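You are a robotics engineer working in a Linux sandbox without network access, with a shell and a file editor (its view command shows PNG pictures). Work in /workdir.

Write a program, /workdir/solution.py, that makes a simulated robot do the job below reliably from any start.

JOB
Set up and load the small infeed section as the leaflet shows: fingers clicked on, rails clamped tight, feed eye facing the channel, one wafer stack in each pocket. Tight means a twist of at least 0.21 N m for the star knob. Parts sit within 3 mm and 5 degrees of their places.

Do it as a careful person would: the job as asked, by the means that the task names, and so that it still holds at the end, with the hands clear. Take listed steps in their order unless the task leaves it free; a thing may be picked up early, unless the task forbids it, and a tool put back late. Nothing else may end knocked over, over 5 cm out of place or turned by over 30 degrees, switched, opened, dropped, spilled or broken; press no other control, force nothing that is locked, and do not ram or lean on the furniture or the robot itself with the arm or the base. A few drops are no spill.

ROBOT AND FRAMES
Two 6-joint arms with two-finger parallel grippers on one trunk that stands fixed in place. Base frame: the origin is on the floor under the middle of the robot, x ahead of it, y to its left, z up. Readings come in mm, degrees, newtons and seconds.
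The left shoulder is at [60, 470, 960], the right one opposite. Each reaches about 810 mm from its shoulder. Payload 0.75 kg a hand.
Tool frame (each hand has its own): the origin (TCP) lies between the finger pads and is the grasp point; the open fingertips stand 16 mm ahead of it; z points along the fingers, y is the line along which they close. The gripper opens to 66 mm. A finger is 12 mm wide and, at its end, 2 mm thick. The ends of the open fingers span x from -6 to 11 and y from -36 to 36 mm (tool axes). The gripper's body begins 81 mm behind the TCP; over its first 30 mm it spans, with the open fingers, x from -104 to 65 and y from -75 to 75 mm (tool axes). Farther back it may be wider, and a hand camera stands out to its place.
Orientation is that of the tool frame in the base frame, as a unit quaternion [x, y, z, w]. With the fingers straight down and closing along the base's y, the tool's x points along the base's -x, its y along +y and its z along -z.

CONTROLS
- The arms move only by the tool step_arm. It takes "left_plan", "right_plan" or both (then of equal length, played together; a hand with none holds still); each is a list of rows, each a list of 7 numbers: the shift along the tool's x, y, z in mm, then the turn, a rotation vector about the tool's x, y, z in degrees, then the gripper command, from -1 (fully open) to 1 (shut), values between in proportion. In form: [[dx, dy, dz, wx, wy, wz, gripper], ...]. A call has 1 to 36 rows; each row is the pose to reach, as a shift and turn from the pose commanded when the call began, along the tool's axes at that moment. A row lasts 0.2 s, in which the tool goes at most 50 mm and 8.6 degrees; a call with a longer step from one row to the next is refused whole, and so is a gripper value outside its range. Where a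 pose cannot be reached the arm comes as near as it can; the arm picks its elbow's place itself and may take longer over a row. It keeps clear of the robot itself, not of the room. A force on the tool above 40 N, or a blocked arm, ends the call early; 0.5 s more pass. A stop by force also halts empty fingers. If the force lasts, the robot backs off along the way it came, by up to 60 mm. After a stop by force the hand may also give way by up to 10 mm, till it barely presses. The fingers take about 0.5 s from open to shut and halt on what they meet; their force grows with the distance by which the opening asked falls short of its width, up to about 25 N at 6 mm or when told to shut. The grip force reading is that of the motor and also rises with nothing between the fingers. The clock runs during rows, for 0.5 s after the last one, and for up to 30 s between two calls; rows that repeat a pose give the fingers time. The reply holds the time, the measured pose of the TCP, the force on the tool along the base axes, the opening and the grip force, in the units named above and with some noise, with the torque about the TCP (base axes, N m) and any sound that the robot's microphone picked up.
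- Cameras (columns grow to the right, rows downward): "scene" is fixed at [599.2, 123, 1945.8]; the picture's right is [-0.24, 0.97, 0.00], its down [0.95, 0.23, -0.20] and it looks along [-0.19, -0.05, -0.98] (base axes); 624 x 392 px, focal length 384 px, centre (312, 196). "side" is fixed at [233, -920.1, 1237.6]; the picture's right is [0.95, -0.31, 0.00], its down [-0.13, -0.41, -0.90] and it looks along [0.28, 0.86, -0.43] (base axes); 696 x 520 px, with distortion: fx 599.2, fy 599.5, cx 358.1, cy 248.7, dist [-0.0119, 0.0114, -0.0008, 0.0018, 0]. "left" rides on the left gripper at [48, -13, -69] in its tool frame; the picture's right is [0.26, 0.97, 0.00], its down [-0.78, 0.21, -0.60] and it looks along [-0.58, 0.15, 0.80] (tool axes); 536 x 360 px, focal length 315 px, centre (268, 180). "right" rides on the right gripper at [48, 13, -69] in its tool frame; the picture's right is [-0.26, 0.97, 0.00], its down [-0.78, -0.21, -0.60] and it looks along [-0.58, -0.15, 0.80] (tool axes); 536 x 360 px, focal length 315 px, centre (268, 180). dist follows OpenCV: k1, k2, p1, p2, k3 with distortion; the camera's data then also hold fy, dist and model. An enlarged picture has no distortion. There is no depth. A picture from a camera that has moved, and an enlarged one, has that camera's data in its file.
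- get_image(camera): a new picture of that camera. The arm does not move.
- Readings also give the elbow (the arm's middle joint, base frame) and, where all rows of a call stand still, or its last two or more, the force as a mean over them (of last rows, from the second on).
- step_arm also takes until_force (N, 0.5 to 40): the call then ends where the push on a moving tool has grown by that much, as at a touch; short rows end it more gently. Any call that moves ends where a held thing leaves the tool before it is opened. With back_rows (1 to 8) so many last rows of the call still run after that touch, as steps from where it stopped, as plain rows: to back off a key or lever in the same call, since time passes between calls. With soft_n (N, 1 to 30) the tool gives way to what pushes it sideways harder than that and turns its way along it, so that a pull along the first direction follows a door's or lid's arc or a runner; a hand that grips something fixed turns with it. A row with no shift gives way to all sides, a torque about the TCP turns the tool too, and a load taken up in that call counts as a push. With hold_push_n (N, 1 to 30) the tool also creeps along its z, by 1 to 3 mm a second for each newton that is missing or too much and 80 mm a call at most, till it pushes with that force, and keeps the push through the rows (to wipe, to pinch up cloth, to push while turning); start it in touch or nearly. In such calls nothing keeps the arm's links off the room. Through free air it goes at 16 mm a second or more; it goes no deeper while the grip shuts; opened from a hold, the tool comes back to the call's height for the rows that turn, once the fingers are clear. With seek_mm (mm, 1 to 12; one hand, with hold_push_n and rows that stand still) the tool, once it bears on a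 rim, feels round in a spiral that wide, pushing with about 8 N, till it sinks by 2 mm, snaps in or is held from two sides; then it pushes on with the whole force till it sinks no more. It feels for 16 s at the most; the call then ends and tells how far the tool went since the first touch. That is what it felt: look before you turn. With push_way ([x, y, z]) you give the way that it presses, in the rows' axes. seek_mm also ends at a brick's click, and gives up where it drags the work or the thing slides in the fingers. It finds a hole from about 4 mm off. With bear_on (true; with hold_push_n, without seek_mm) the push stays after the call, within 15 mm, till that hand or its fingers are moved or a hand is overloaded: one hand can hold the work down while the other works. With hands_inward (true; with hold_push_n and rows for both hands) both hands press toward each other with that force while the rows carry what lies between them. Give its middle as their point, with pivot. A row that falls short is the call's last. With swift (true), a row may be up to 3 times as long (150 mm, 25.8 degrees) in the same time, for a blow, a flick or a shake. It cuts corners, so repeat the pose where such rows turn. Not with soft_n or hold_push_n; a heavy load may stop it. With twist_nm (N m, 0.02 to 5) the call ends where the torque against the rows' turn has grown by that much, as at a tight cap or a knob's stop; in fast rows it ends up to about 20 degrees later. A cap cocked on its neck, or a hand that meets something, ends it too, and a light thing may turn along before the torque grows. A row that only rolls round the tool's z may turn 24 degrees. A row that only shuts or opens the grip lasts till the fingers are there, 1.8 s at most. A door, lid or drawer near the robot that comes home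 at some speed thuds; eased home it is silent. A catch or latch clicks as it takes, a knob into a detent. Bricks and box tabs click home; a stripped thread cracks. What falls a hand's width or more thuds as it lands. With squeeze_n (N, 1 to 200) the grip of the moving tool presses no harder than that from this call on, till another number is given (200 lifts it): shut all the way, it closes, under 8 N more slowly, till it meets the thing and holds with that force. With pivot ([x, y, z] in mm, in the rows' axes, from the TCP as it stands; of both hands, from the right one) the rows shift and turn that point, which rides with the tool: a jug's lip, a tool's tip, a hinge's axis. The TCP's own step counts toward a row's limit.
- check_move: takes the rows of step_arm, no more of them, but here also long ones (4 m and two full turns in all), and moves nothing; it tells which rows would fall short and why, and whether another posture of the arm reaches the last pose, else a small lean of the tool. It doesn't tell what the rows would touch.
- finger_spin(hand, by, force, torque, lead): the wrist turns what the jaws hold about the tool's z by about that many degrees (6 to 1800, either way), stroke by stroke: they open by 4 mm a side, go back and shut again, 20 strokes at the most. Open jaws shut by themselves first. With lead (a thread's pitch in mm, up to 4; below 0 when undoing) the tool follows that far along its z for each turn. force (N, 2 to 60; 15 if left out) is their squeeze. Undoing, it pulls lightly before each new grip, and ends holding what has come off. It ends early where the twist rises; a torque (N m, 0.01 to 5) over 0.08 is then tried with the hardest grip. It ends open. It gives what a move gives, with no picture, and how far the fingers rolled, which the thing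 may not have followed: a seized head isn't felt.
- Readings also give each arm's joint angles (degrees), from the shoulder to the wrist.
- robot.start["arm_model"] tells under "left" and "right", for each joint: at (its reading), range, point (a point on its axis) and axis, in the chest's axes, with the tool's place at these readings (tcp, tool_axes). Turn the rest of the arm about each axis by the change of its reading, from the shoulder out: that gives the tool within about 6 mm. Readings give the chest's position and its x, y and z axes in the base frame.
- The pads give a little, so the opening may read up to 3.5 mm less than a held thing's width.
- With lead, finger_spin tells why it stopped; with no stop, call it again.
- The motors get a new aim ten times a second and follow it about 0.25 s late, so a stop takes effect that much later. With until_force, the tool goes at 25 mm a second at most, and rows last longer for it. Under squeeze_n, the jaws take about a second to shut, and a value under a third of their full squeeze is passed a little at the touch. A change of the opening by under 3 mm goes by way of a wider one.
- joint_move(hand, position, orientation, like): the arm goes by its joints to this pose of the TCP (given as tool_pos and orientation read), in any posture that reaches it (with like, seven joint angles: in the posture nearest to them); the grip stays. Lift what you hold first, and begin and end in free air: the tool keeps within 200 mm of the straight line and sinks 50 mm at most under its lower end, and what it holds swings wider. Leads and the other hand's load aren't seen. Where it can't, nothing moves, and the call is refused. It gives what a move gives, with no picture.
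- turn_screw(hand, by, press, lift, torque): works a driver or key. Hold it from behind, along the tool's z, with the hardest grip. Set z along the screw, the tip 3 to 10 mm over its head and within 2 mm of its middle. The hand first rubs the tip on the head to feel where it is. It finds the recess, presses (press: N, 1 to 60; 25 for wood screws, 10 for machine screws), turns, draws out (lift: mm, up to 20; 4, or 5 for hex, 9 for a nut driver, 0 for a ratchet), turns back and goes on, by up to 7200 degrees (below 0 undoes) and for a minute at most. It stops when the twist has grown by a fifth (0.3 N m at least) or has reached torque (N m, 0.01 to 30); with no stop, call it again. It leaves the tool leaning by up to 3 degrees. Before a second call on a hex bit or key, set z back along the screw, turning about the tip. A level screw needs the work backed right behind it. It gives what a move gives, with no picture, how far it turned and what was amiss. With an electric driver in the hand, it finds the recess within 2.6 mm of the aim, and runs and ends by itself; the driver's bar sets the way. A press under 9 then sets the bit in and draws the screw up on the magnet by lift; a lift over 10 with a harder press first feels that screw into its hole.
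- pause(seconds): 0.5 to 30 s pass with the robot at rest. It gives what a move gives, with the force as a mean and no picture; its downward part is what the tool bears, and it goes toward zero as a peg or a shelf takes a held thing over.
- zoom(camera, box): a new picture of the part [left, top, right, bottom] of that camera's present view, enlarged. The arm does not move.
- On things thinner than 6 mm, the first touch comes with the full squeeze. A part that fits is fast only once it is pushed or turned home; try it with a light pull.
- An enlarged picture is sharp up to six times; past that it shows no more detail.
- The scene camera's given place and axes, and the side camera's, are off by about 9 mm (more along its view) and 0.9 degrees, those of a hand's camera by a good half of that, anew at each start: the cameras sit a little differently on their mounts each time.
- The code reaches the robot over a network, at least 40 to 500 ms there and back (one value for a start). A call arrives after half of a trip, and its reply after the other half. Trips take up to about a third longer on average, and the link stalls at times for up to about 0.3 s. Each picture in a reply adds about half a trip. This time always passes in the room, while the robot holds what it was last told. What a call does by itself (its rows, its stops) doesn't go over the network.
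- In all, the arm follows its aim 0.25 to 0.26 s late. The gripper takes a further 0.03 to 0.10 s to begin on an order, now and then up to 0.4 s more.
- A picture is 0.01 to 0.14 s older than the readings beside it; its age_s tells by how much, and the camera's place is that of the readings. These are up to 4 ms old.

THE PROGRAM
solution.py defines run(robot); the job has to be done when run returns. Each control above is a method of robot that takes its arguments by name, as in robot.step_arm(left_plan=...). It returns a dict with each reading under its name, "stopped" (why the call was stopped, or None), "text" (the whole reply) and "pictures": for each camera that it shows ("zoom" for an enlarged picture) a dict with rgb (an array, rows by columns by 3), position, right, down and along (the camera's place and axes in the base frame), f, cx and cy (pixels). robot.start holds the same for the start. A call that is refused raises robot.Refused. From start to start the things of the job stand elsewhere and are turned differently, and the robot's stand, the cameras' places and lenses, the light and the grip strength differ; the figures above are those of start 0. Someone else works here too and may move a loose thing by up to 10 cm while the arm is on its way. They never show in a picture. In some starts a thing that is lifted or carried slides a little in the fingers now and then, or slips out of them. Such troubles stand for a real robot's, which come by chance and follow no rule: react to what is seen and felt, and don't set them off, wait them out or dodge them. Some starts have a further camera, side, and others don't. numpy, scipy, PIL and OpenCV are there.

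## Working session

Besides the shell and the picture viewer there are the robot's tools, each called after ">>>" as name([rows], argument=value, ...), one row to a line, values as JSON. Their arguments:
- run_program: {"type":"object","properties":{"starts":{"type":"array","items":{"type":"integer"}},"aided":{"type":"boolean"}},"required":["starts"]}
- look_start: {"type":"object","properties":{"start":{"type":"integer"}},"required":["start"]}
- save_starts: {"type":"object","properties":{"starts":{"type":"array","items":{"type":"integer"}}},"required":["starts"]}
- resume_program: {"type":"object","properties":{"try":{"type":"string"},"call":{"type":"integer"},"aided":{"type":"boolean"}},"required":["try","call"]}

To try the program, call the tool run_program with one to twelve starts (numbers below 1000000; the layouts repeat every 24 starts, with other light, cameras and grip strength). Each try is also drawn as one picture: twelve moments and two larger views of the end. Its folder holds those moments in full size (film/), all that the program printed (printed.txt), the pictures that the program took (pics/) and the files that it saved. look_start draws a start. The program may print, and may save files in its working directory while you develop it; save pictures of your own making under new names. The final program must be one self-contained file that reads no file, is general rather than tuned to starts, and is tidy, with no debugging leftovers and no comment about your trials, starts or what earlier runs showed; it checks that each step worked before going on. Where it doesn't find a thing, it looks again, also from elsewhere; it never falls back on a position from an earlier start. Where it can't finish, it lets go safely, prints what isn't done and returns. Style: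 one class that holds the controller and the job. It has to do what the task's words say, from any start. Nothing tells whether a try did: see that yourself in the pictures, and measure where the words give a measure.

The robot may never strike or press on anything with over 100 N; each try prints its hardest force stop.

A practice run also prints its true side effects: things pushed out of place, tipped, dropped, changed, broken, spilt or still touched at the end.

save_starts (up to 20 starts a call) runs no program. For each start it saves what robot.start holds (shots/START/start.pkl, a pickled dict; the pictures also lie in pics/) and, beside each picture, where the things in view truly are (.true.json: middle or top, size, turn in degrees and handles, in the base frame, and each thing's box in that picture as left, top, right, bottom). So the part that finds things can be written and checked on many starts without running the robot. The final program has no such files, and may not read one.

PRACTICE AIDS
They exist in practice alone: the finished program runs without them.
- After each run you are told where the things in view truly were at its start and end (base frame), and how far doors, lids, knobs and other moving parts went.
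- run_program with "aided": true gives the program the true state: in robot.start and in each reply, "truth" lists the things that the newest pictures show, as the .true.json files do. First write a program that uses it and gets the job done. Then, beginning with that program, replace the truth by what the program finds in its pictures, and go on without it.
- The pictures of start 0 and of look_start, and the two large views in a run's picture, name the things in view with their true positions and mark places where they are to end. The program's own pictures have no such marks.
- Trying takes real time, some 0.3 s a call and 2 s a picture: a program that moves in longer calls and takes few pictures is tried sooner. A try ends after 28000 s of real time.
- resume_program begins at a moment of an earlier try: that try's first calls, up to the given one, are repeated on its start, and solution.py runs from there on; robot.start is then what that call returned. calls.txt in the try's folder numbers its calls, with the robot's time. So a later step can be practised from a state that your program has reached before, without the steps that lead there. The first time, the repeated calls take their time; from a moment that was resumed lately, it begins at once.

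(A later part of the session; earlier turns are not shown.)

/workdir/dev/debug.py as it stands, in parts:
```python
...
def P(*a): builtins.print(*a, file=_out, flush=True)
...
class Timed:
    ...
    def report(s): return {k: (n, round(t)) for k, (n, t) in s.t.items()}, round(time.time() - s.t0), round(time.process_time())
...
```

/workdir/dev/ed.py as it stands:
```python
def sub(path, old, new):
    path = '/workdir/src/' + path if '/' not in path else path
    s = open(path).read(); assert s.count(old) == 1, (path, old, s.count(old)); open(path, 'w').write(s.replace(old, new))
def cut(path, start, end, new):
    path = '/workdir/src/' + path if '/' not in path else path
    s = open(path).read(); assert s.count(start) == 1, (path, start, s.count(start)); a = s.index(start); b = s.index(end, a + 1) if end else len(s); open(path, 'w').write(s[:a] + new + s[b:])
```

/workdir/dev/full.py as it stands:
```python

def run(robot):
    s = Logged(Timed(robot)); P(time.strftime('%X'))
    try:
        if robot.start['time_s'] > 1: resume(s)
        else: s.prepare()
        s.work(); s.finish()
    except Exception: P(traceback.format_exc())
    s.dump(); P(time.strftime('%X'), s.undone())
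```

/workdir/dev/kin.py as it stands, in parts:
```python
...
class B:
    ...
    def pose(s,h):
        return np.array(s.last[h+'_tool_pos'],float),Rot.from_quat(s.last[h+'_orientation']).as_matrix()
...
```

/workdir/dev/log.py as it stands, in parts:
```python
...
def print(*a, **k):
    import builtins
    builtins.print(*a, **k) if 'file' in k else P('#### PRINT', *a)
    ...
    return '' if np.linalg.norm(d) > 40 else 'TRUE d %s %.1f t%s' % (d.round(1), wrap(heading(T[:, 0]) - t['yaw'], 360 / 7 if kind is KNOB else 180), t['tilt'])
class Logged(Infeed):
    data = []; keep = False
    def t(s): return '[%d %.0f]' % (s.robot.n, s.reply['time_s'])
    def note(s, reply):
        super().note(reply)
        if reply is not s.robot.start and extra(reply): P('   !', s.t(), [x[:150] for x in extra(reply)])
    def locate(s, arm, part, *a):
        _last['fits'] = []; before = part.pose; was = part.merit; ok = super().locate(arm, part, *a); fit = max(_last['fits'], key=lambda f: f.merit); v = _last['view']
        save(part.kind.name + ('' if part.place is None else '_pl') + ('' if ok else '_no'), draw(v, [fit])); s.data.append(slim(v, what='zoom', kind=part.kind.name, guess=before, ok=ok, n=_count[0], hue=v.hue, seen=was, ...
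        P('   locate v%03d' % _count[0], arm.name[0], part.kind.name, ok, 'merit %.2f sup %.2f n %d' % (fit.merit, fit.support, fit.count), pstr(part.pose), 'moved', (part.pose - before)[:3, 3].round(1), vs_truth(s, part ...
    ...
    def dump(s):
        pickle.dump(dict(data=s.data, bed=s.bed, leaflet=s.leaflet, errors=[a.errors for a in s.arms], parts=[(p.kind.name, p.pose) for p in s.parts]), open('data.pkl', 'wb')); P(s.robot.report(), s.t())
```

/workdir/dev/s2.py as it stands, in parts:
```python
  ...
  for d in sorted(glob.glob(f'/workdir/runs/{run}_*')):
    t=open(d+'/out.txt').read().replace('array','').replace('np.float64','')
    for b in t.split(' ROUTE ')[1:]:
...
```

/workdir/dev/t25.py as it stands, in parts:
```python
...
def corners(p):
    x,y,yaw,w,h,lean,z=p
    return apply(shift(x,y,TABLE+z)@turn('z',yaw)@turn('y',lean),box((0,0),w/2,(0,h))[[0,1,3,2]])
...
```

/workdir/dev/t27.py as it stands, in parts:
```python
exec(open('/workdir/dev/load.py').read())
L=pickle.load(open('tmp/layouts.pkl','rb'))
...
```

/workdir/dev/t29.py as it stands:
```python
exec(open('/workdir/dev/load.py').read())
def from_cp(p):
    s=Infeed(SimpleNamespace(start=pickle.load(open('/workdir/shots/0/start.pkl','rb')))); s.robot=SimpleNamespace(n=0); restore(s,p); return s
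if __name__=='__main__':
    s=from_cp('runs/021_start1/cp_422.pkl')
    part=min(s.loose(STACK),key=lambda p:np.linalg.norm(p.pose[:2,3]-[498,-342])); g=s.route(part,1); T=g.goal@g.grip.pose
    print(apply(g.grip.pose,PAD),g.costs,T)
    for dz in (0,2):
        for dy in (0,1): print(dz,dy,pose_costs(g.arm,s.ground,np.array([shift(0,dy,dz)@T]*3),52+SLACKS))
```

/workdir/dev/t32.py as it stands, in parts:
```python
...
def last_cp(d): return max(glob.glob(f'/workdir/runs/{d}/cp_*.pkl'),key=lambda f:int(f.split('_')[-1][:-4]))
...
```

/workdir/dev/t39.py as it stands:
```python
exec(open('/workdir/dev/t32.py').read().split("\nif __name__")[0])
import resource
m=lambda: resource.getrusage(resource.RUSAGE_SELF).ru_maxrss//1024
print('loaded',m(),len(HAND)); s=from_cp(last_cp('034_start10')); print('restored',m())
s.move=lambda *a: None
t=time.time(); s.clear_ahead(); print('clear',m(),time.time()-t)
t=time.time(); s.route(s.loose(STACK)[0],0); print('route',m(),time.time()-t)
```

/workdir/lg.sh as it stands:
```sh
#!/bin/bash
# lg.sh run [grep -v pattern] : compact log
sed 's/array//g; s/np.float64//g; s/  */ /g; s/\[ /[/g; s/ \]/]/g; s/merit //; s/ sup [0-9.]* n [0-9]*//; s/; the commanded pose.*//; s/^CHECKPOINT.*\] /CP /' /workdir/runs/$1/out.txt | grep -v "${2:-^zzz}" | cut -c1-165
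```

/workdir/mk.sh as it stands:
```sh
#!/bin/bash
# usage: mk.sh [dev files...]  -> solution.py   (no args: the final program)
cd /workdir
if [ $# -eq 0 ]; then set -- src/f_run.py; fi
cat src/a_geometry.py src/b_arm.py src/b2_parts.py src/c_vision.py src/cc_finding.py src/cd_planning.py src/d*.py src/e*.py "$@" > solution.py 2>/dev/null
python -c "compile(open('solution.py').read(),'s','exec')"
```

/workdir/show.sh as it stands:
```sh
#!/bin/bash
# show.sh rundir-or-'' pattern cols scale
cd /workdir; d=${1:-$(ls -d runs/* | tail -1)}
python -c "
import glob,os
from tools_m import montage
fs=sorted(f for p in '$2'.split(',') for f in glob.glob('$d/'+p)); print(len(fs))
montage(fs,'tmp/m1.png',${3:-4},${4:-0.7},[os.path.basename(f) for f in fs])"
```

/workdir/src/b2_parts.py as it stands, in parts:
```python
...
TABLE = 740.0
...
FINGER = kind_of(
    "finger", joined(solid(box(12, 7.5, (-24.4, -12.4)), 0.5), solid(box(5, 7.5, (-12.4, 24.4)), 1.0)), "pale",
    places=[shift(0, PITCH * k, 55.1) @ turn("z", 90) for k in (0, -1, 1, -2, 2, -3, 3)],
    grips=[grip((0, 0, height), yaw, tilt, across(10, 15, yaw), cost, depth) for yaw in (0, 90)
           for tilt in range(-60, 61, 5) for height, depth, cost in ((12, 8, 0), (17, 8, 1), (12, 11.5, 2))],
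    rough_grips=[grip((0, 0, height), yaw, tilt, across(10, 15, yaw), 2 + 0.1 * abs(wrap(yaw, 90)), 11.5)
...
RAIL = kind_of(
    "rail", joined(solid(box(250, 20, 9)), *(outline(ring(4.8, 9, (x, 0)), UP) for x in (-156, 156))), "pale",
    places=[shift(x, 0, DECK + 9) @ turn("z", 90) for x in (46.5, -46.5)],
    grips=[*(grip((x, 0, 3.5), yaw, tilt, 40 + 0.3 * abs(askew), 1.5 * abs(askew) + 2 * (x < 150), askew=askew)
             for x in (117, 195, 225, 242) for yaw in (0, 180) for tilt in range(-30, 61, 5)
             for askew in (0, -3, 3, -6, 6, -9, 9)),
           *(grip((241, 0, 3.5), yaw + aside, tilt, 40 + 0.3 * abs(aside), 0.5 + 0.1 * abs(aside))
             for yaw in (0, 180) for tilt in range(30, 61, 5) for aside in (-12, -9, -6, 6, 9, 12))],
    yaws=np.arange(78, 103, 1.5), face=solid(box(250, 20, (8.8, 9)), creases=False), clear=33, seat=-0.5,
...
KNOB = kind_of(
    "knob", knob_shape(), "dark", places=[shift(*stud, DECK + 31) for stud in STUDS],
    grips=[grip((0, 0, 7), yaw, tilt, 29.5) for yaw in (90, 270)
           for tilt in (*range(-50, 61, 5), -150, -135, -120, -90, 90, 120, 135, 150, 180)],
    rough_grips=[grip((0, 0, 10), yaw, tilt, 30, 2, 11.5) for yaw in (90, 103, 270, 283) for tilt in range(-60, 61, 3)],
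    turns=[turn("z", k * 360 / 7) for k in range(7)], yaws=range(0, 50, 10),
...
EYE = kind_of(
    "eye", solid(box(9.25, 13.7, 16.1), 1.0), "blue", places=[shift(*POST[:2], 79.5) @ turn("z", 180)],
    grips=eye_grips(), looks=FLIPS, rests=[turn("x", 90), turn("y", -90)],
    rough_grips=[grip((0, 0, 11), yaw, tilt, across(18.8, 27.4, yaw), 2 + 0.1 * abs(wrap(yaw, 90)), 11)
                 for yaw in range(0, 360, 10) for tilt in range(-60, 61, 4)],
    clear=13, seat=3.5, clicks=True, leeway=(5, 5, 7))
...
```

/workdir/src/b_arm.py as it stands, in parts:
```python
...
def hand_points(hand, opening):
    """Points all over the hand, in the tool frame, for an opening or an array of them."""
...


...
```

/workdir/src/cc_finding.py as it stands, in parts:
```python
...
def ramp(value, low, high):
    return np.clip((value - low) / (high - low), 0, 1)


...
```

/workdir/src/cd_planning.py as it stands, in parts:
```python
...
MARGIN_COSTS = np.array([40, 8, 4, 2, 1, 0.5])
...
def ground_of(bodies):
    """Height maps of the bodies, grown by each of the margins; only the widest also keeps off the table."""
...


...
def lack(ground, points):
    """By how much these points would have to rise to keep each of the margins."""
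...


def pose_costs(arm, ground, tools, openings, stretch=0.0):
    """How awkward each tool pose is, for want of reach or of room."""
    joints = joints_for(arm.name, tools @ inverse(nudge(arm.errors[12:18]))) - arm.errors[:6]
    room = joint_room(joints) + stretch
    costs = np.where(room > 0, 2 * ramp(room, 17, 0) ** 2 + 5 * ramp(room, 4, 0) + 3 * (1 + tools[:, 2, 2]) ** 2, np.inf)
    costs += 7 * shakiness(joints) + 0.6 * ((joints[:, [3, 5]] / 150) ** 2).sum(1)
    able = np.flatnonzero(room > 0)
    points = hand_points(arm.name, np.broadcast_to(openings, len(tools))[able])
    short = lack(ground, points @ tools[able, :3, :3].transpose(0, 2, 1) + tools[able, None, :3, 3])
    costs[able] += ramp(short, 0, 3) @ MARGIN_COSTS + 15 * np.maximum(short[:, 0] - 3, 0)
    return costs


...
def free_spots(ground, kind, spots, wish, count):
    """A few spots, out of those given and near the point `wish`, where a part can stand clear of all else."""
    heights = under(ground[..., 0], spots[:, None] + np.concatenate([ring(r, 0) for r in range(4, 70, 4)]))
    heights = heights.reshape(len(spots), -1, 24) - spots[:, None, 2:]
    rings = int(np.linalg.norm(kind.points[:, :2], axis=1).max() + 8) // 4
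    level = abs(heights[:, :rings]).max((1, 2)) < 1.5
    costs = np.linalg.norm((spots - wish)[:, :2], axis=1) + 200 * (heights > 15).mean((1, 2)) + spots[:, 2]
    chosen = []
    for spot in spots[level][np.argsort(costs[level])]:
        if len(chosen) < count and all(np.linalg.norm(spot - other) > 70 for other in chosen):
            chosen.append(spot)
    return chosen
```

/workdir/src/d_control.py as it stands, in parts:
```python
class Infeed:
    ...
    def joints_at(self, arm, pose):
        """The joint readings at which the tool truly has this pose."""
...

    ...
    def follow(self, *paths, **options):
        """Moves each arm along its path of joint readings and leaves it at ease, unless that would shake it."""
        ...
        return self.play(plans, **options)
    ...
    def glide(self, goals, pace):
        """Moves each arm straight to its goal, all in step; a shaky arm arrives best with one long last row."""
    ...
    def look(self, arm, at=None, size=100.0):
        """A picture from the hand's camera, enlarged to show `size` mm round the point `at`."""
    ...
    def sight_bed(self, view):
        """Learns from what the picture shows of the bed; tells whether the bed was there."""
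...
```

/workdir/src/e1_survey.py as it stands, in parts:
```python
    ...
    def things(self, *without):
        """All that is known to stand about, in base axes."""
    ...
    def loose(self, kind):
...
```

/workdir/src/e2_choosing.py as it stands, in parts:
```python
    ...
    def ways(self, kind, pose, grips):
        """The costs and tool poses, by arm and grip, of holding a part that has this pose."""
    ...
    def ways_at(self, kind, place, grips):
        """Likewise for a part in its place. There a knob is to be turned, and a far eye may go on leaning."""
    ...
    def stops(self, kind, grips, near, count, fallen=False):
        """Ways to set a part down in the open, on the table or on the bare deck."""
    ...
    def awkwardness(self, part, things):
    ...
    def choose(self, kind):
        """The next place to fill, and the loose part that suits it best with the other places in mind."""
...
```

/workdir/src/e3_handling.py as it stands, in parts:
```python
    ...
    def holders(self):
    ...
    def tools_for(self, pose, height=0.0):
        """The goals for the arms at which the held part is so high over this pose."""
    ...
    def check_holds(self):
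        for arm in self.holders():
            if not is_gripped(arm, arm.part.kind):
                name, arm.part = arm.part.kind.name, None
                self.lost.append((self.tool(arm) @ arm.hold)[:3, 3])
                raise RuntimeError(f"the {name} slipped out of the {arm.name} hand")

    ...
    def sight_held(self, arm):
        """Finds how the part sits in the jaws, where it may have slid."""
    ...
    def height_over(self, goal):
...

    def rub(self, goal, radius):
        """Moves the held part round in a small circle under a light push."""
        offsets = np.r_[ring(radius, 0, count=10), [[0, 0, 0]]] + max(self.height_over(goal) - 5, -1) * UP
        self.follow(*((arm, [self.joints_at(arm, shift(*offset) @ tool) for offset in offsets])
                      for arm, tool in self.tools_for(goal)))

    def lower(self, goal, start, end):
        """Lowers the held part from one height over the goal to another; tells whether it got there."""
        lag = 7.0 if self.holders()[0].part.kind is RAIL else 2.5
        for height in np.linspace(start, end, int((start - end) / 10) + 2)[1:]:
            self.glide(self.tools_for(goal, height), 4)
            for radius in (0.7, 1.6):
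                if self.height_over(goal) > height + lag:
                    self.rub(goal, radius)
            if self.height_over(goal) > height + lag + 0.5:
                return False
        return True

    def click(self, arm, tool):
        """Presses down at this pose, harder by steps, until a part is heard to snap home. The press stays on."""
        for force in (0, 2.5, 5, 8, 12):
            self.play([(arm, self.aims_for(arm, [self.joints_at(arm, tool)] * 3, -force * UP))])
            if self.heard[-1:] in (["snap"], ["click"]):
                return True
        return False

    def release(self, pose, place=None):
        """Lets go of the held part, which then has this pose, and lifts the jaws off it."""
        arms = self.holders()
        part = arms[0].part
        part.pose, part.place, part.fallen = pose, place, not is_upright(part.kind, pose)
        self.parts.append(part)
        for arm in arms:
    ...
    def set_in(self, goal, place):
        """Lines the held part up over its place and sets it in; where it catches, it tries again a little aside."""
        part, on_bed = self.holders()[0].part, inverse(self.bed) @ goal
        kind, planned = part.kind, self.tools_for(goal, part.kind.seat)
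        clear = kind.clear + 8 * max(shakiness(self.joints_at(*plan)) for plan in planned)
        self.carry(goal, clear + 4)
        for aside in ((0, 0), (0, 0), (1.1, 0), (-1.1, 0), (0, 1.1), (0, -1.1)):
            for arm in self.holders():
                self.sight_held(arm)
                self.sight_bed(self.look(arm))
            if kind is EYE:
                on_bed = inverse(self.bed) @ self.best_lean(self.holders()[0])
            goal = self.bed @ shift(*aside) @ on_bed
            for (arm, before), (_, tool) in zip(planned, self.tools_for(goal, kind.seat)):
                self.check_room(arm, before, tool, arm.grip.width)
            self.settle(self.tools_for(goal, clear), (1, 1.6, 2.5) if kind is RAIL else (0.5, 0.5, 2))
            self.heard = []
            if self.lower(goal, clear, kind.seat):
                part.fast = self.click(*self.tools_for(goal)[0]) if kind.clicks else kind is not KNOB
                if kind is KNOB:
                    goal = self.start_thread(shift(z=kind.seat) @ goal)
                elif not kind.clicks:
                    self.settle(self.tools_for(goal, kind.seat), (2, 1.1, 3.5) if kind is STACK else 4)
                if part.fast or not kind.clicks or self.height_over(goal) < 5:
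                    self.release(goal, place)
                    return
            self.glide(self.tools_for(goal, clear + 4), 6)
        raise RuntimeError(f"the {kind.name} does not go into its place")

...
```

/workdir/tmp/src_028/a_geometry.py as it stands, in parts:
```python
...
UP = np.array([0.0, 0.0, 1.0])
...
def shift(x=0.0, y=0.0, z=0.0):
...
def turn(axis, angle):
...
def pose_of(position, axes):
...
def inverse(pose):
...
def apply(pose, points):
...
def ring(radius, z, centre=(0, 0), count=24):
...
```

```bash
cd /workdir; python - <<'EOF'
exec(open('/workdir/dev/ed.py').read())
cut('e3_handling.py','''    def rub(self''','''    def click(self''','''    def rub(self, goal, radius):
        """Moves the held part round in a small circle under a light push, against the drift that a push brings."""
        offsets = np.r_[ring(radius, 0, count=10), [[0, 0, 0]]] + max(self.height_over(goal) - 5, -1) * UP
        paths = []
        for arm, tool in self.tools_for(goal):
            drift = np.clip((self.tool(arm) - tool)[:3, 3], -2, 2) * [0.6, 0.6, 0]
            paths.append((arm, [self.joints_at(arm, shift(*offset - drift) @ tool) for offset in offsets]))
        self.follow(*paths)

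    def enter_channel(self, arm, goal):
        """Slides a finger's foot, far edge first, off the deck into the channel; gives the height that is left."""
        foot = pose_of(apply(goal, -FINGER.rests[0][:3, 3]), self.bed)
        tool = inverse(foot) @ goal @ inverse(arm.hold)
        self.follow((arm, [self.joints_at(arm, foot @ shift(x, 0, z) @ turn("y", lean) @ tool)
                           for x, z, lean in CHANNEL_ENTRY]))
        return CHANNEL_ENTRY[-1][1]

    def lower(self, goal, start, end):
        """Lowers the held part from one height over the goal to another; tells whether it got there."""
        lag = 7.0 if self.holders()[0].part.kind is RAIL else 2.7
        for height in np.linspace(start, end, int((start - end) / 10) + 2)[1:]:
            for radius in (0, 0.9, 2.0):
                if radius:
                    self.rub(goal, radius)
                self.glide(self.tools_for(goal, height), 4)
                if self.height_over(goal) < height + lag:
                    break
            else:
                return False
        return True

''')
sub('e3_handling.py','''            if self.lower(goal, clear, kind.seat):''','''            if self.lower(goal, self.enter_channel(self.holders()[0], goal) if kind is FINGER else clear, kind.seat):''')
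sub('e3_handling.py','''for aside in ((0, 0), (0, 0), (1.1, 0), (-1.1, 0), (0, 1.1), (0, -1.1)):''','''for aside in ((0, 0), (-1.1, 0), (0, 0), (1.1, 0), (-0.5, 1.3), (-0.5, -1.3)):''')
sub('e3_handling.py','''        for aside in (''','''        for arm in self.holders():
            self.sight_bed(self.look(arm))
        for aside in (''')
sub('e3_handling.py','''                self.sight_held(arm)
                self.sight_bed(self.look(arm))
''','''                self.sight_held(arm)
''')
sub('b2_parts.py','''NOTCH = ''','''# How a finger's foot enters the channel, which is hardly wider than it: shift across, height over its place, lean.
CHANNEL_ENTRY = [(-1.7, 18, 2), (-1.7, 16.5, 4), (-1.7, 14, 4), (-1.7, 12, 4), (-0.7, 12, 4), (0.3, 12, 4), (1.2, 12, 4),
                 (1, 11.5, 2), (0.3, 11, 0), (0, 11, 0)]
NOTCH = ''')
cut('cd_planning.py','''    able = np.flatnonzero(room > 0)''','''    return costs
''','''    able, openings = np.flatnonzero(room > 0), np.broadcast_to(openings, len(tools))
    for some in np.array_split(able, len(able) // 200 + 1):
        points = hand_points(arm.name, openings[some])
        short = lack(ground, points @ tools[some, :3, :3].transpose(0, 2, 1) + tools[some, None, :3, 3])
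        costs[some] += ramp(short, 0, 3) @ MARGIN_COSTS + 15 * np.maximum(short[:, 0] - 3, 0)
''')
EOF
python dev/t39.py; cat > dev/t40.py <<'EOF'
exec(open('/workdir/dev/t32.py').read().split("\nif __name__")[0])
s=from_cp(last_cp('034_start5')); s.ground=ground_of(s.things()); print(s.bed[:3,3],s.leaflet.corners[0].round().tolist())
for place in (0,1):
    w=s.ways_at(KNOB,place,KNOB.grips); print(w.angles.max(1)); w=s.ways(KNOB,s.bed@KNOB.places[place],KNOB.grips); print(w.costs.min(1))
for f in sorted(glob.glob('runs/034_start5/cp_8*.pkl')):
    s=from_cp(f); print(f,[(p.pose[:2,3].round(),round(s.awkwardness(p,s.things(p)),1)) for p in s.loose(KNOB)])
EOF
python dev/t40.py | sed 's/array//g; s/np.float64//g'
```

```text
loaded 103 636
restored 225
clear 265 3.7221434116363525
route 265 6.3073694705963135
[608.86  36.31 742.12] [[725.0, -255.0, 741.0], [771.0, 179.0, 741.0], [1012.0, 153.0, 741.0], [966.0, -280.0, 741.0], [880.0, -271.0, 1011.0], [926.0, 162.0, 1011.0], [934.0, 162.0, 1011.0], [888.0, -272.0, 1011.0]]
[102.86   0.  ]
[7.63  inf]
[ 0.   77.14]
[ inf 0.69]
```

```bash
cd /workdir && ./lg.sh 034_start5 'scan\|swing' | grep -B12 -m1 'no way' | cut -c1-150; cat > dev/t40.py <<'EOF'
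exec(open('/workdir/dev/t32.py').read().split("\nif __name__")[0])
fs=sorted(glob.glob('runs/034_start5/cp_*.pkl'),key=lambda f:int(f.split('_')[-1][:-4]))
s=from_cp(fs[-4]); print(fs[-4],[(p.kind.name[0],p.pose[:2,3].round()) for p in s.parts if p.place is None])
for p in s.loose(KNOB)+s.loose(EYE): print(p.pose[:2,3].round(),round(s.awkwardness(p,s.things(p)),1))
p,place=s.choose(KNOB); print(p.pose[:2,3],place,s.front)
s.ground=ground_of(s.things(p))
for w in s.stops(KNOB,KNOB.grips,[380,-40,TABLE],3)[::5]: print((w.tools[0,0]@inverse(KNOB.grips[0].pose))[:3,3],w.costs.min(1))
w=s.ways_at(KNOB,1,KNOB.grips); print(w.costs[1].round())
EOF
python dev/t40.py | sed 's/array//g; s/np.float64//g'
```

```text
 rub 1.6 (([0.3, -0.6, 11.8]), -2.9) -> (([-0.8, -1. , 9.]), -2.7)
 lower [787 1804] True (([-0.5, 0.3, 14.8]), 2.9) -> (([-0.8, -1. , 9.]), -2.7)
 withdraw [790 1812] [28.8] [(43.5, 43.8)]
 locate v182 l knob True 0.85 [654.3 193.2 826.6] yaw -141.4 tilt 0.2 moved [0.2 0.1 1.] OFF [0.2 0.1 8.1] yaw -141.9 tilt 0.1
CP 793 1815.1
 locate v183 l knob True 0.87 [654.2 192.8 826.8] yaw -89.3 tilt 0.3 moved [-0.1 -0.4 0.2] OFF [0.1 -0.3 8.3] yaw -89.8 tilt 0.3
 locate v184 l knob True 0.75 [653.9 193.2 819.8] yaw 15.3 tilt 0.5 moved [-0.4 0.4 0.1] OFF [-0.3 0.1 1.3] yaw 14.9 tilt 0.4
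 locate v185 l knob True 0.89 [653.5 193.5 820.1] yaw -25.3 tilt 0.5 moved [-0.4 0.2 0.5] OFF [-0.7 0.3 1.7] yaw -25.7 tilt 0.5
 locate v186 l knob True 0.84 [653.5 193.7 820.1] yaw -83.3 tilt 0.6 moved [0. 0.3 0.1] OFF [-0.7 0.6 1.6] yaw -83.8 tilt 0.6
 locate v187 l knob True 0.93 [653.2 193.6 820.2] yaw -84.2 tilt 0.7 moved [-0.3 -0.2 0.2] OFF [-1. 0.5 1.8] yaw -84.7 tilt 0.7
 withdraw [901 2066] [42.2] [(43.5, 43.3)]
CP 901 2065.9
#### PRINT Trying again: there is no way to bring the knob to its place
runs/034_start5/cp_901.pkl []Traceback (most recent call last):
  File "/workdir/dev/t40.py", line 5, in <module>
    p,place=s.choose(KNOB); print(p.pose[:2,3],place,s.front)
            ~~~~~~~~^^^^^^
  File "cls", line 585, in choose
IndexError: index 0 is out of bounds for axis 0 with size 0
```

```bash
cd /workdir && sed -i 's/s=from_cp(fs\[-4\])/s=from_cp("runs\/034_start5\/cp_793.pkl")/' dev/t40.py; python dev/t40.py | sed 's/array//g; s/np.float64//g'; ./show.sh runs/034_start5 'film.png' 1 0.8
```

```text
runs/034_start5/cp_901.pkl [('s', ([ 440., -318.])), ('s', ([ 457., -427.])), ('s', ([ 532., -300.])), ('s', ([ 575., -380.])), ('s', ([ 650., -396.])), ('s', ([ 667., -277.])), ('e', ([469., 452.])), ('k', ([457., 567.])), ('k', ([640., 404.])), ('k', ([399., 502.]))]
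[457. 567.] 0.1
[640. 404.] 0.3
[399. 502.] 0.3
[469. 452.] 0.0
[457.34 566.55] 1 386.445808181612
[  3.   9. 250. 250. 250. 250. 250. 250. 250. 250. 250. 250. 250. 250. 250. 250.   9.   5.   5.   3.   3.   5.   9. 250. 250. 250. 250. 250. 250. 250. 250. 250.   3.   9. 250. 250. 250. 250. 250. 250. 250. 250. 250.
 250. 250. 250. 250. 250.   9.   5.   5.   3.   3.   5.   9. 250. 250. 250. 250. 250. 250. 250. 250. 250.]
1
```

View /workdir/tmp/m1.png

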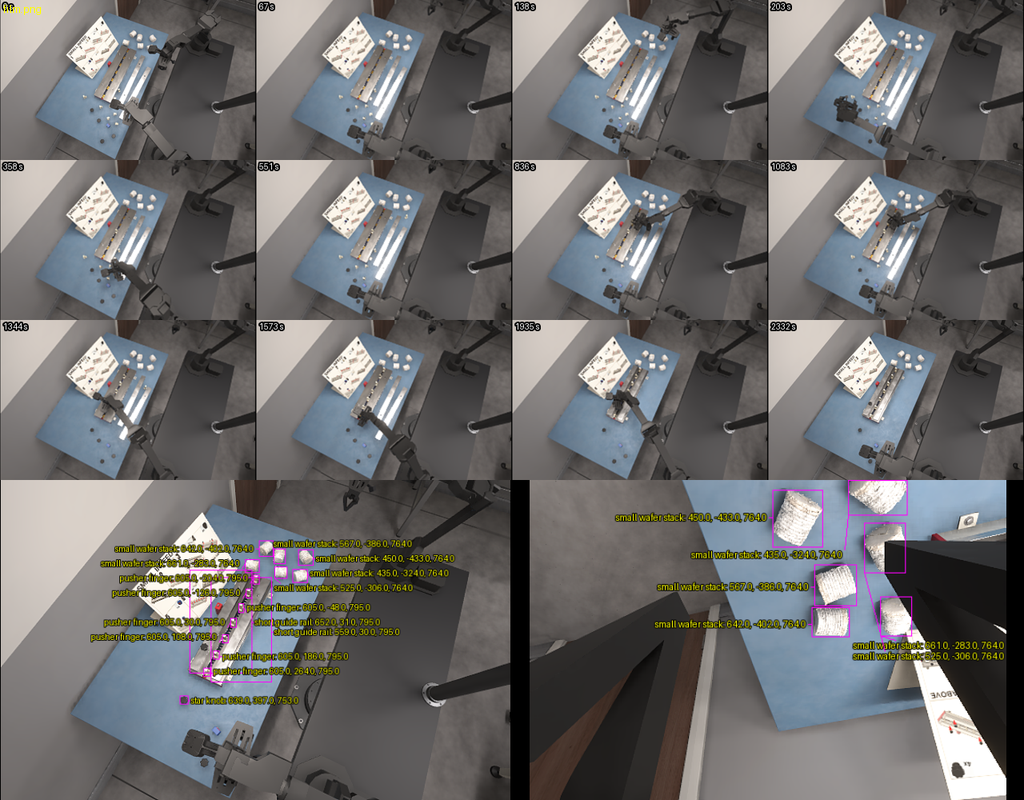

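```bash
cd /workdir && python - <<'EOF'
exec(open('/workdir/dev/ed.py').read())
sub('cd_planning.py','''    level = abs(heights[:, :rings]).max((1, 2)) < 1.5
''','''    level = (np.ptp(heights[:, :rings], axis=(1, 2)) < 1.5) & (abs(heights[:, 0, 0]) < 8)
''')
sub('/workdir/dev/log.py','''class Logged(Infeed):
    data = []; keep = False''','''class Stream:
    f = open('stream.pkl', 'wb')
    def append(s, d): pickle.dump(d, s.f); s.f.flush()
class Logged(Infeed):
    data = Stream(); keep = False''')
sub('/workdir/dev/log.py','''dict(data=s.data, bed''','''dict(bed''')
sub('/workdir/dev/log.py','''P(s.robot.report(), s.t())''','''import resource; P(s.robot.report(), s.t(), resource.getrusage(0).ru_maxrss // 1024, 'MB')''')
open('/workdir/dev/load.py','a').write('''
def stream(run):
    f=open(f'/workdir/runs/{run}/stream.pkl','rb')
    while True:
        try: yield pickle.load(f)
        except Exception: return
''')
EOF
python dev/t40.py | sed 's/array//g; s/np.float64//g' | sed -n '7,9p'; ./mk.sh dev/debug.py dev/log.py dev/full.py
```

```text
[389.05 -43.28 754.85] [0.37 0.13]
[399.05  26.72 754.85] [0.18 0.32]
[ 399.05 -113.28  754.85] [0.68 0.13]
```

>>> run_program(starts=[5,9,10,4,11,14,18,19], aided=true)

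```text
start 5: the program ran to its end; ended at 1214 s after 583 calls; force stops 0; side effects: none; picture: runs/035_start5/film.png
truly, at the start (base frame, mm): short guide rail middle [384.0, 113.0, 749.0], turned -94.0 degrees; short guide rail middle [459.0, 26.0, 749.0], turned -90.0 degrees; small wafer stack middle [642.0, -402.0, 764.0], turned -106.0 degrees; small wafer stack middle [435.0, -324.0, 764.0], turned 44.0 degrees; small wafer stack middle [567.0, -386.0, 764.0], turned 101.0 degrees; small wafer stack middle [450.0, -433.0, 764.0], turned -36.0 degrees; small wafer stack middle [661.0, -283.0, 764.0], turned 5.0 degrees; small wafer stack middle [525.0, -306.0, 764.0], turned 22.0 degrees; pusher finger middle [463.0, 351.0, 764.0], turned -135.0 degrees; pusher finger middle [588.0, 349.0, 764.0], turned -114.0 degrees; pusher finger middle [521.0, 311.0, 764.0], turned 49.0 degrees; pusher finger middle [419.0, 410.0, 764.0], turned 26.0 degrees; pusher finger middle [494.0, 401.0, 764.0], turned 97.0 degrees; pusher finger middle [745.0, 331.0, 764.0], turned 59.0 degrees; pusher finger middle [517.0, 165.0, 764.0], turned 135.0 degrees; star knob middle [639.0, 397.0, 753.0], turned -117.0 degrees
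truly, at the end (base frame, mm): short guide rail middle [384.0, 113.0, 749.0], turned -94.0 degrees; short guide rail middle [459.0, 26.0, 749.0], turned -90.0 degrees; small wafer stack middle [642.0, -402.0, 764.0], turned -106.0 degrees; small wafer stack middle [435.0, -324.0, 764.0], turned 44.0 degrees; small wafer stack middle [567.0, -386.0, 764.0], turned 101.0 degrees; small wafer stack middle [450.0, -433.0, 764.0], turned -36.0 degrees; small wafer stack middle [661.0, -283.0, 764.0], turned 5.0 degrees; small wafer stack middle [525.0, -306.0, 764.0], turned 22.0 degrees; pusher finger middle [605.0, -48.0, 795.0], turned 90.0 degrees; pusher finger middle [605.0, -126.0, 795.0], turned 90.0 degrees; pusher finger middle [605.0, 186.0, 795.0], turned 90.0 degrees; pusher finger middle [605.0, 30.0, 795.0], turned 91.0 degrees; pusher finger middle [605.0, 108.0, 795.0], turned -90.0 degrees; pusher finger middle [605.0, -204.0, 795.0], turned -90.0 degrees; pusher finger middle [517.0, 165.0, 764.0], turned 135.0 degrees; star knob middle [639.0, 397.0, 753.0], turned -117.0 degrees

start 9: the program ran to its end; ended at 2503 s after 1071 calls; force stops 0; side effects: none; picture: runs/035_start9/film.png
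truly, at the start (base frame, mm): short guide rail middle [344.0, -28.0, 749.0], turned -91.0 degrees; short guide rail middle [410.0, -113.0, 749.0], turned -89.0 degrees; small wafer stack middle [316.0, -332.0, 764.0], turned -179.0 degrees; small wafer stack middle [373.0, -449.0, 764.0], turned -166.0 degrees; small wafer stack middle [672.0, -443.0, 764.0], turned -103.0 degrees; small wafer stack middle [555.0, -418.0, 764.0], turned -142.0 degrees; small wafer stack middle [724.0, -254.0, 764.0], turned 164.0 degrees; small wafer stack middle [646.0, -359.0, 764.0], turned -76.0 degrees; pusher finger middle [414.0, 513.0, 764.0], turned 100.0 degrees; pusher finger middle [414.0, 324.0, 764.0], turned 86.0 degrees; pusher finger middle [366.0, 492.0, 764.0], turned 94.0 degrees; pusher finger middle [669.0, 330.0, 764.0], turned 115.0 degrees; pusher finger middle [340.0, 289.0, 764.0], turned -40.0 degrees; pusher finger middle [399.0, 406.0, 764.0], turned -166.0 degrees; pusher finger middle [637.0, 128.0, 765.0], turned -90.0 degrees; star knob middle [702.0, 443.0, 753.0], turned -116.0 degrees
truly, at the end (base frame, mm): short guide rail middle [602.0, -20.0, 795.0], turned -90.0 degrees; short guide rail middle [509.0, -20.0, 795.0], turned -90.0 degrees; small wafer stack middle [555.0, 19.0, 808.0], turned -90.0 degrees; small wafer stack middle [555.0, 97.0, 808.0], turned -90.0 degrees; small wafer stack middle [555.0, -215.0, 808.0], turned -90.0 degrees; small wafer stack middle [555.0, -60.0, 808.0], turned -90.0 degrees; small wafer stack middle [555.0, 174.0, 808.0], turned -90.0 degrees; small wafer stack middle [555.0, -137.0, 809.0], turned -90.0 degrees; pusher finger middle [555.0, 136.0, 795.0], turned 90.0 degrees; pusher finger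 middle [555.0, -254.0, 795.0], turned 90.0 degrees; pusher finger middle [555.0, -98.0, 795.0], turned 90.0 degrees; pusher finger middle [555.0, 58.0, 795.0], turned 90.0 degrees; pusher finger middle [555.0, -20.0, 795.0], turned -89.0 degrees; pusher finger middle [555.0, -176.0, 795.0], turned -90.0 degrees; pusher finger middle [555.0, 214.0, 795.0], turned 90.0 degrees; star knob middle [509.0, -177.0, 817.0], turned -50.0 degrees

start 10: the program ran to its end; ended at 1549 s after 796 calls; force stops 21, the hardest at 40 N; side effects: none; picture: runs/035_start10/film.png
truly, at the start (base frame, mm): short guide rail middle [342.0, 123.0, 749.0], turned -91.0 degrees; short guide rail middle [425.0, 5.0, 749.0], turned -94.0 degrees; small wafer stack middle [730.0, -346.0, 764.0], turned 113.0 degrees; small wafer stack middle [404.0, -295.0, 764.0], turned 33.0 degrees; small wafer stack middle [444.0, -378.0, 764.0], turned 0.0 degrees; small wafer stack middle [539.0, -350.0, 764.0], turned 163.0 degrees; small wafer stack middle [521.0, -255.0, 764.0], turned -104.0 degrees; small wafer stack middle [648.0, -237.0, 764.0], turned 152.0 degrees; pusher finger middle [755.0, 367.0, 764.0], turned 30.0 degrees; pusher finger middle [354.0, 572.0, 764.0], turned -63.0 degrees; pusher finger middle [543.0, 554.0, 764.0], turned -7.0 degrees; pusher finger middle [418.0, 363.0, 764.0], turned 154.0 degrees; pusher finger middle [632.0, 534.0, 764.0], turned -46.0 degrees; pusher finger middle [540.0, 389.0, 764.0], turned 60.0 degrees; pusher finger middle [287.0, 215.0, 764.0], turned -108.0 degrees; star knob middle [488.0, 481.0, 753.0], turned 38.0 degrees
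truly, at the end (base frame, mm): short guide rail middle [601.0, 80.0, 795.0], turned -90.0 degrees; short guide rail middle [509.0, 81.0, 795.0], turned -90.0 degrees; small wafer stack middle [730.0, -346.0, 764.0], turned 113.0 degrees; small wafer stack middle [404.0, -295.0, 764.0], turned 33.0 degrees; small wafer stack middle [444.0, -378.0, 764.0], turned 0.0 degrees; small wafer stack middle [539.0, -350.0, 764.0], turned 163.0 degrees; small wafer stack middle [521.0, -256.0, 764.0], turned -106.0 degrees; small wafer stack middle [648.0, -237.0, 764.0], turned 152.0 degrees; pusher finger middle [555.0, 314.0, 795.0], turned 90.0 degrees; pusher finger middle [555.0, 2.0, 795.0], turned 90.0 degrees; pusher finger middle [554.0, 275.0, 778.0], turned 90.0 degrees; pusher finger middle [575.0, -253.0, 747.0], turned 175.0 degrees; pusher finger middle [555.0, 158.0, 795.0], turned -90.0 degrees; pusher finger middle [555.0, 80.0, 795.0], turned 89.0 degrees; pusher finger middle [555.0, -76.0, 795.0], turned -90.0 degrees; star knob middle [488.0, 481.0, 753.0], turned 38.0 degrees

start 4: the program ran to its end; ended at 2561 s after 1041 calls; force stops 0; side effects: none; picture: runs/035_start4/film.png
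truly, at the start (base frame, mm): short guide rail middle [330.0, -11.0, 749.0], turned -94.0 degrees; short guide rail middle [409.0, -24.0, 749.0], turned -90.0 degrees; small wafer stack middle [507.0, -370.0, 764.0], turned -79.0 degrees; small wafer stack middle [379.0, -492.0, 764.0], turned -91.0 degrees; small wafer stack middle [408.0, -324.0, 764.0], turned -165.0 degrees; small wafer stack middle [692.0, -346.0, 764.0], turned 53.0 degrees; small wafer stack middle [504.0, -483.0, 764.0], turned -62.0 degrees; small wafer stack middle [613.0, -464.0, 764.0], turned -17.0 degrees; pusher finger middle [373.0, 285.0, 764.0], turned 80.0 degrees; pusher finger middle [490.0, 433.0, 764.0], turned 26.0 degrees; pusher finger middle [509.0, 301.0, 764.0], turned -129.0 degrees; pusher finger middle [569.0, 471.0, 764.0], turned -85.0 degrees; pusher finger middle [430.0, 496.0, 764.0], turned -77.0 degrees; pusher finger middle [550.0, 272.0, 764.0], turned 81.0 degrees; pusher finger middle [682.0, 94.0, 764.0], turned -169.0 degrees; star knob middle [675.0, 327.0, 753.0], turned -75.0 degrees
truly, at the end (base frame, mm): short guide rail middle [508.0, -20.0, 795.0], turned -90.0 degrees; short guide rail middle [601.0, -20.0, 795.0], turned -90.0 degrees; small wafer stack middle [555.0, -58.0, 808.0], turned -90.0 degrees; small wafer stack middle [555.0, -136.0, 809.0], turned 90.0 degrees; small wafer stack middle [555.0, 20.0, 808.0], turned 90.0 degrees; small wafer stack middle [555.0, 175.0, 808.0], turned 90.0 degrees; small wafer stack middle [555.0, -214.0, 808.0], turned -90.0 degrees; small wafer stack middle [555.0, 98.0, 809.0], turned -90.0 degrees; pusher finger middle [555.0, 58.0, 795.0], turned -90.0 degrees; pusher finger middle [555.0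, -176.0, 795.0], turned -90.0 degrees; pusher finger middle [555.0, -98.0, 795.0], turned -90.0 degrees; pusher finger middle [555.0, 136.0, 795.0], turned -91.0 degrees; pusher finger middle [555.0, -20.0, 795.0], turned 91.0 degrees; pusher finger middle [555.0, -254.0, 795.0], turned 90.0 degrees; pusher finger middle [555.0, 214.0, 795.0], turned 89.0 degrees; star knob middle [602.0, 135.0, 817.0], turned -65.0 degrees

start 11: the program ran to its end; ended at 2426 s after 1144 calls; force stops 13, the hardest at 40 N; side effects: none; picture: runs/035_start11/film.png
truly, at the start (base frame, mm): short guide rail middle [342.0, -45.0, 749.0], turned -90.0 degrees; short guide rail middle [409.0, -5.0, 749.0], turned -91.0 degrees; small wafer stack middle [726.0, -263.0, 764.0], turned 92.0 degrees; small wafer stack middle [517.0, -369.0, 764.0], turned 124.0 degrees; small wafer stack middle [689.0, -559.0, 764.0], turned 168.0 degrees; small wafer stack middle [324.0, -542.0, 764.0], turned -12.0 degrees; small wafer stack middle [441.0, -458.0, 764.0], turned -63.0 degrees; small wafer stack middle [532.0, -472.0, 764.0], turned 37.0 degrees; pusher finger middle [645.0, 336.0, 764.0], turned 116.0 degrees; pusher finger middle [353.0, 271.0, 764.0], turned 37.0 degrees; pusher finger middle [449.0, 345.0, 764.0], turned 47.0 degrees; pusher finger middle [467.0, -58.0, 764.0], turned 53.0 degrees; pusher finger middle [311.0, 261.0, 764.0], turned 57.0 degrees; pusher finger middle [574.0, 338.0, 764.0], turned 90.0 degrees; pusher finger middle [420.0, 290.0, 764.0], turned 43.0 degrees; star knob middle [384.0, 358.0, 753.0], turned -36.0 degrees
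truly, at the end (base frame, mm): short guide rail middle [508.0, -21.0, 795.0], turned -90.0 degrees; short guide rail middle [602.0, -20.0, 795.0], turned -90.0 degrees; small wafer stack middle [555.0, -215.0, 809.0], turned 90.0 degrees; small wafer stack middle [555.0, -59.0, 808.0], turned 90.0 degrees; small wafer stack middle [555.0, 174.0, 808.0], turned -90.0 degrees; small wafer stack middle [555.0, 98.0, 808.0], turned 90.0 degrees; small wafer stack middle [555.0, 19.0, 808.0], turned -90.0 degrees; small wafer stack middle [555.0, -138.0, 808.0], turned 90.0 degrees; pusher finger middle [555.0, -20.0, 795.0], turned 90.0 degrees; pusher finger middle [555.0, 136.0, 795.0], turned 89.0 degrees; pusher finger middle [555.0, 58.0, 795.0], turned -90.0 degrees; pusher finger middle [555.0, 214.0, 795.0], turned 89.0 degrees; pusher finger middle [555.0, -254.0, 795.0], turned -90.0 degrees; pusher finger middle [555.0, -176.0, 795.0], turned 90.0 degrees; pusher finger middle [555.0, -98.0, 795.0], turned -90.0 degrees; star knob middle [509.0, -176.0, 817.0], turned 27.0 degrees

start 14: the program ran to its end; ended at 2894 s after 1203 calls; force stops 0; side effects: none; picture: runs/035_start14/film.png
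truly, at the start (base frame, mm): short guide rail middle [339.0, 97.0, 749.0], turned -92.0 degrees; short guide rail middle [418.0, 30.0, 749.0], turned -89.0 degrees; small wafer stack middle [410.0, -305.0, 764.0], turned 42.0 degrees; small wafer stack middle [329.0, -243.0, 764.0], turned 3.0 degrees; small wafer stack middle [480.0, -404.0, 764.0], turned -42.0 degrees; small wafer stack middle [559.0, -357.0, 764.0], turned 6.0 degrees; small wafer stack middle [690.0, -226.0, 764.0], turned 57.0 degrees; small wafer stack middle [759.0, -371.0, 764.0], turned -50.0 degrees; pusher finger middle [433.0, 398.0, 764.0], turned -180.0 degrees; pusher finger middle [608.0, 538.0, 764.0], turned 77.0 degrees; pusher finger middle [737.0, 477.0, 764.0], turned 57.0 degrees; pusher finger middle [545.0, 380.0, 764.0], turned 75.0 degrees; pusher finger middle [531.0, 504.0, 764.0], turned -129.0 degrees; pusher finger middle [598.0, 604.0, 764.0], turned 70.0 degrees; pusher finger middle [323.0, 446.0, 764.0], turned 98.0 degrees; star knob middle [494.0, 383.0, 753.0], turned 59.0 degrees
truly, at the end (base frame, mm): short guide rail middle [508.0, 80.0, 795.0], turned -90.0 degrees; short guide rail middle [602.0, 81.0, 795.0], turned -90.0 degrees; small wafer stack middle [555.0, 198.0, 809.0], turned -90.0 degrees; small wafer stack middle [555.0, 42.0, 808.0], turned 90.0 degrees; small wafer stack middle [555.0, -37.0, 809.0], turned -91.0 degrees; small wafer stack middle [555.0, 119.0, 808.0], turned -90.0 degrees; small wafer stack middle [555.0, 275.0, 808.0], turned 90.0 degrees; small wafer stack middle [555.0, -114.0, 809.0], turned 90.0 degrees; pusher finger middle [555.0, -76.0, 795.0], turned -90.0 degrees; pusher finger middle [555.0, 80.0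, 795.0], turned 90.0 degrees; pusher finger middle [555.0, -154.0, 795.0], turned -90.0 degrees; pusher finger middle [555.0, 314.0, 795.0], turned 90.0 degrees; pusher finger middle [555.0, 236.0, 795.0], turned -90.0 degrees; pusher finger middle [555.0, 158.0, 795.0], turned 89.0 degrees; pusher finger middle [555.0, 2.0, 795.0], turned -90.0 degrees; star knob middle [601.0, -75.0, 817.0], turned 106.0 degrees

start 18: the program ran to its end; ended at 2204 s after 1003 calls; force stops 2, the hardest at 40 N; side effects: none; picture: runs/035_start18/film.png
truly, at the start (base frame, mm): short guide rail middle [291.0, -110.0, 749.0], turned -92.0 degrees; short guide rail middle [359.0, -74.0, 749.0], turned -90.0 degrees; small wafer stack middle [295.0, -411.0, 764.0], turned 4.0 degrees; small wafer stack middle [314.0, -559.0, 764.0], turned 35.0 degrees; small wafer stack middle [470.0, -367.0, 764.0], turned -147.0 degrees; small wafer stack middle [488.0, -448.0, 764.0], turned 180.0 degrees; small wafer stack middle [666.0, -356.0, 764.0], turned 176.0 degrees; small wafer stack middle [503.0, -571.0, 764.0], turned 7.0 degrees; pusher finger middle [389.0, 418.0, 764.0], turned -176.0 degrees; pusher finger middle [295.0, 424.0, 764.0], turned 163.0 degrees; pusher finger middle [435.0, 358.0, 764.0], turned -167.0 degrees; pusher finger middle [474.0, 292.0, 764.0], turned -58.0 degrees; pusher finger middle [737.0, 267.0, 764.0], turned 125.0 degrees; pusher finger middle [267.0, 309.0, 764.0], turned 8.0 degrees; pusher finger middle [532.0, 335.0, 764.0], turned 36.0 degrees; star knob middle [616.0, 294.0, 753.0], turned -61.0 degrees
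truly, at the end (base frame, mm): short guide rail middle [551.0, -69.0, 795.0], turned -90.0 degrees; short guide rail middle [459.0, -70.0, 795.0], turned -90.0 degrees; small wafer stack middle [505.0, -29.0, 808.0], turned 90.0 degrees; small wafer stack middle [505.0, -108.0, 809.0], turned 90.0 degrees; small wafer stack middle [505.0, -266.0, 809.0], turned -90.0 degrees; small wafer stack middle [505.0, -188.0, 809.0], turned 90.0 degrees; small wafer stack middle [505.0, 124.0, 808.0], turned -90.0 degrees; small wafer stack middle [505.0, 46.0, 809.0], turned 90.0 degrees; pusher finger middle [505.0, -70.0, 795.0], turned -90.0 degrees; pusher finger middle [505.0, -148.0, 795.0], turned -89.0 degrees; pusher finger middle [505.0, 8.0, 795.0], turned -90.0 degrees; pusher finger middle [505.0, -226.0, 795.0], turned -90.0 degrees; pusher finger middle [505.0, 164.0, 795.0], turned 90.0 degrees; pusher finger middle [505.0, -304.0, 795.0], turned -90.0 degrees; pusher finger middle [505.0, 86.0, 795.0], turned 90.0 degrees; star knob middle [552.0, 86.0, 817.0], turned -38.0 degrees

start 19: the program ran to its end; ended at 2600 s after 1099 calls; force stops 12, the hardest at 40 N; side effects: none; picture: runs/035_start19/film.png
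truly, at the start (base frame, mm): short guide rail middle [291.0, -55.0, 749.0], turned -87.0 degrees; short guide rail middle [373.0, -89.0, 749.0], turned -88.0 degrees; small wafer stack middle [552.0, -492.0, 764.0], turned 170.0 degrees; small wafer stack middle [335.0, -550.0, 764.0], turned -114.0 degrees; small wafer stack middle [423.0, -430.0, 764.0], turned -169.0 degrees; small wafer stack middle [299.0, -419.0, 764.0], turned 163.0 degrees; small wafer stack middle [418.0, -513.0, 764.0], turned -71.0 degrees; small wafer stack middle [610.0, -166.0, 764.0], turned 167.0 degrees; pusher finger middle [434.0, 204.0, 764.0], turned -25.0 degrees; pusher finger middle [669.0, 354.0, 764.0], turned 10.0 degrees; pusher finger middle [694.0, 289.0, 764.0], turned 154.0 degrees; pusher finger middle [390.0, 346.0, 764.0], turned -170.0 degrees; pusher finger middle [504.0, 207.0, 764.0], turned 111.0 degrees; pusher finger middle [341.0, 262.0, 764.0], turned -64.0 degrees; pusher finger middle [716.0, 404.0, 764.0], turned -168.0 degrees; star knob middle [373.0, 409.0, 753.0], turned 70.0 degrees
truly, at the end (base frame, mm): short guide rail middle [551.0, -69.0, 795.0], turned -90.0 degrees; short guide rail middle [458.0, -70.0, 795.0], turned -90.0 degrees; small wafer stack middle [505.0, 47.0, 808.0], turned 90.0 degrees; small wafer stack middle [505.0, -30.0, 808.0], turned -90.0 degrees; small wafer stack middle [505.0, 126.0, 808.0], turned 90.0 degrees; small wafer stack middle [505.0, -108.0, 808.0], turned 90.0 degrees; small wafer stack middle [505.0, -186.0, 809.0], turned 90.0 degrees; small wafer stack middle [505.0, -265.0, 808.0], turned 90.0 degrees; pusher finger middle [505.0, 164.0, 795.0], turned 90.0 degrees; pusher finger middle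 [505.0, -148.0, 795.0], turned -90.0 degrees; pusher finger middle [505.0, 8.0, 795.0], turned 90.0 degrees; pusher finger middle [505.0, 86.0, 795.0], turned -90.0 degrees; pusher finger middle [505.0, -304.0, 795.0], turned 90.0 degrees; pusher finger middle [505.0, -70.0, 795.0], turned -90.0 degrees; pusher finger middle [505.0, -226.0, 795.0], turned 91.0 degrees; star knob middle [458.0, -226.0, 817.0], turned 152.0 degrees
```

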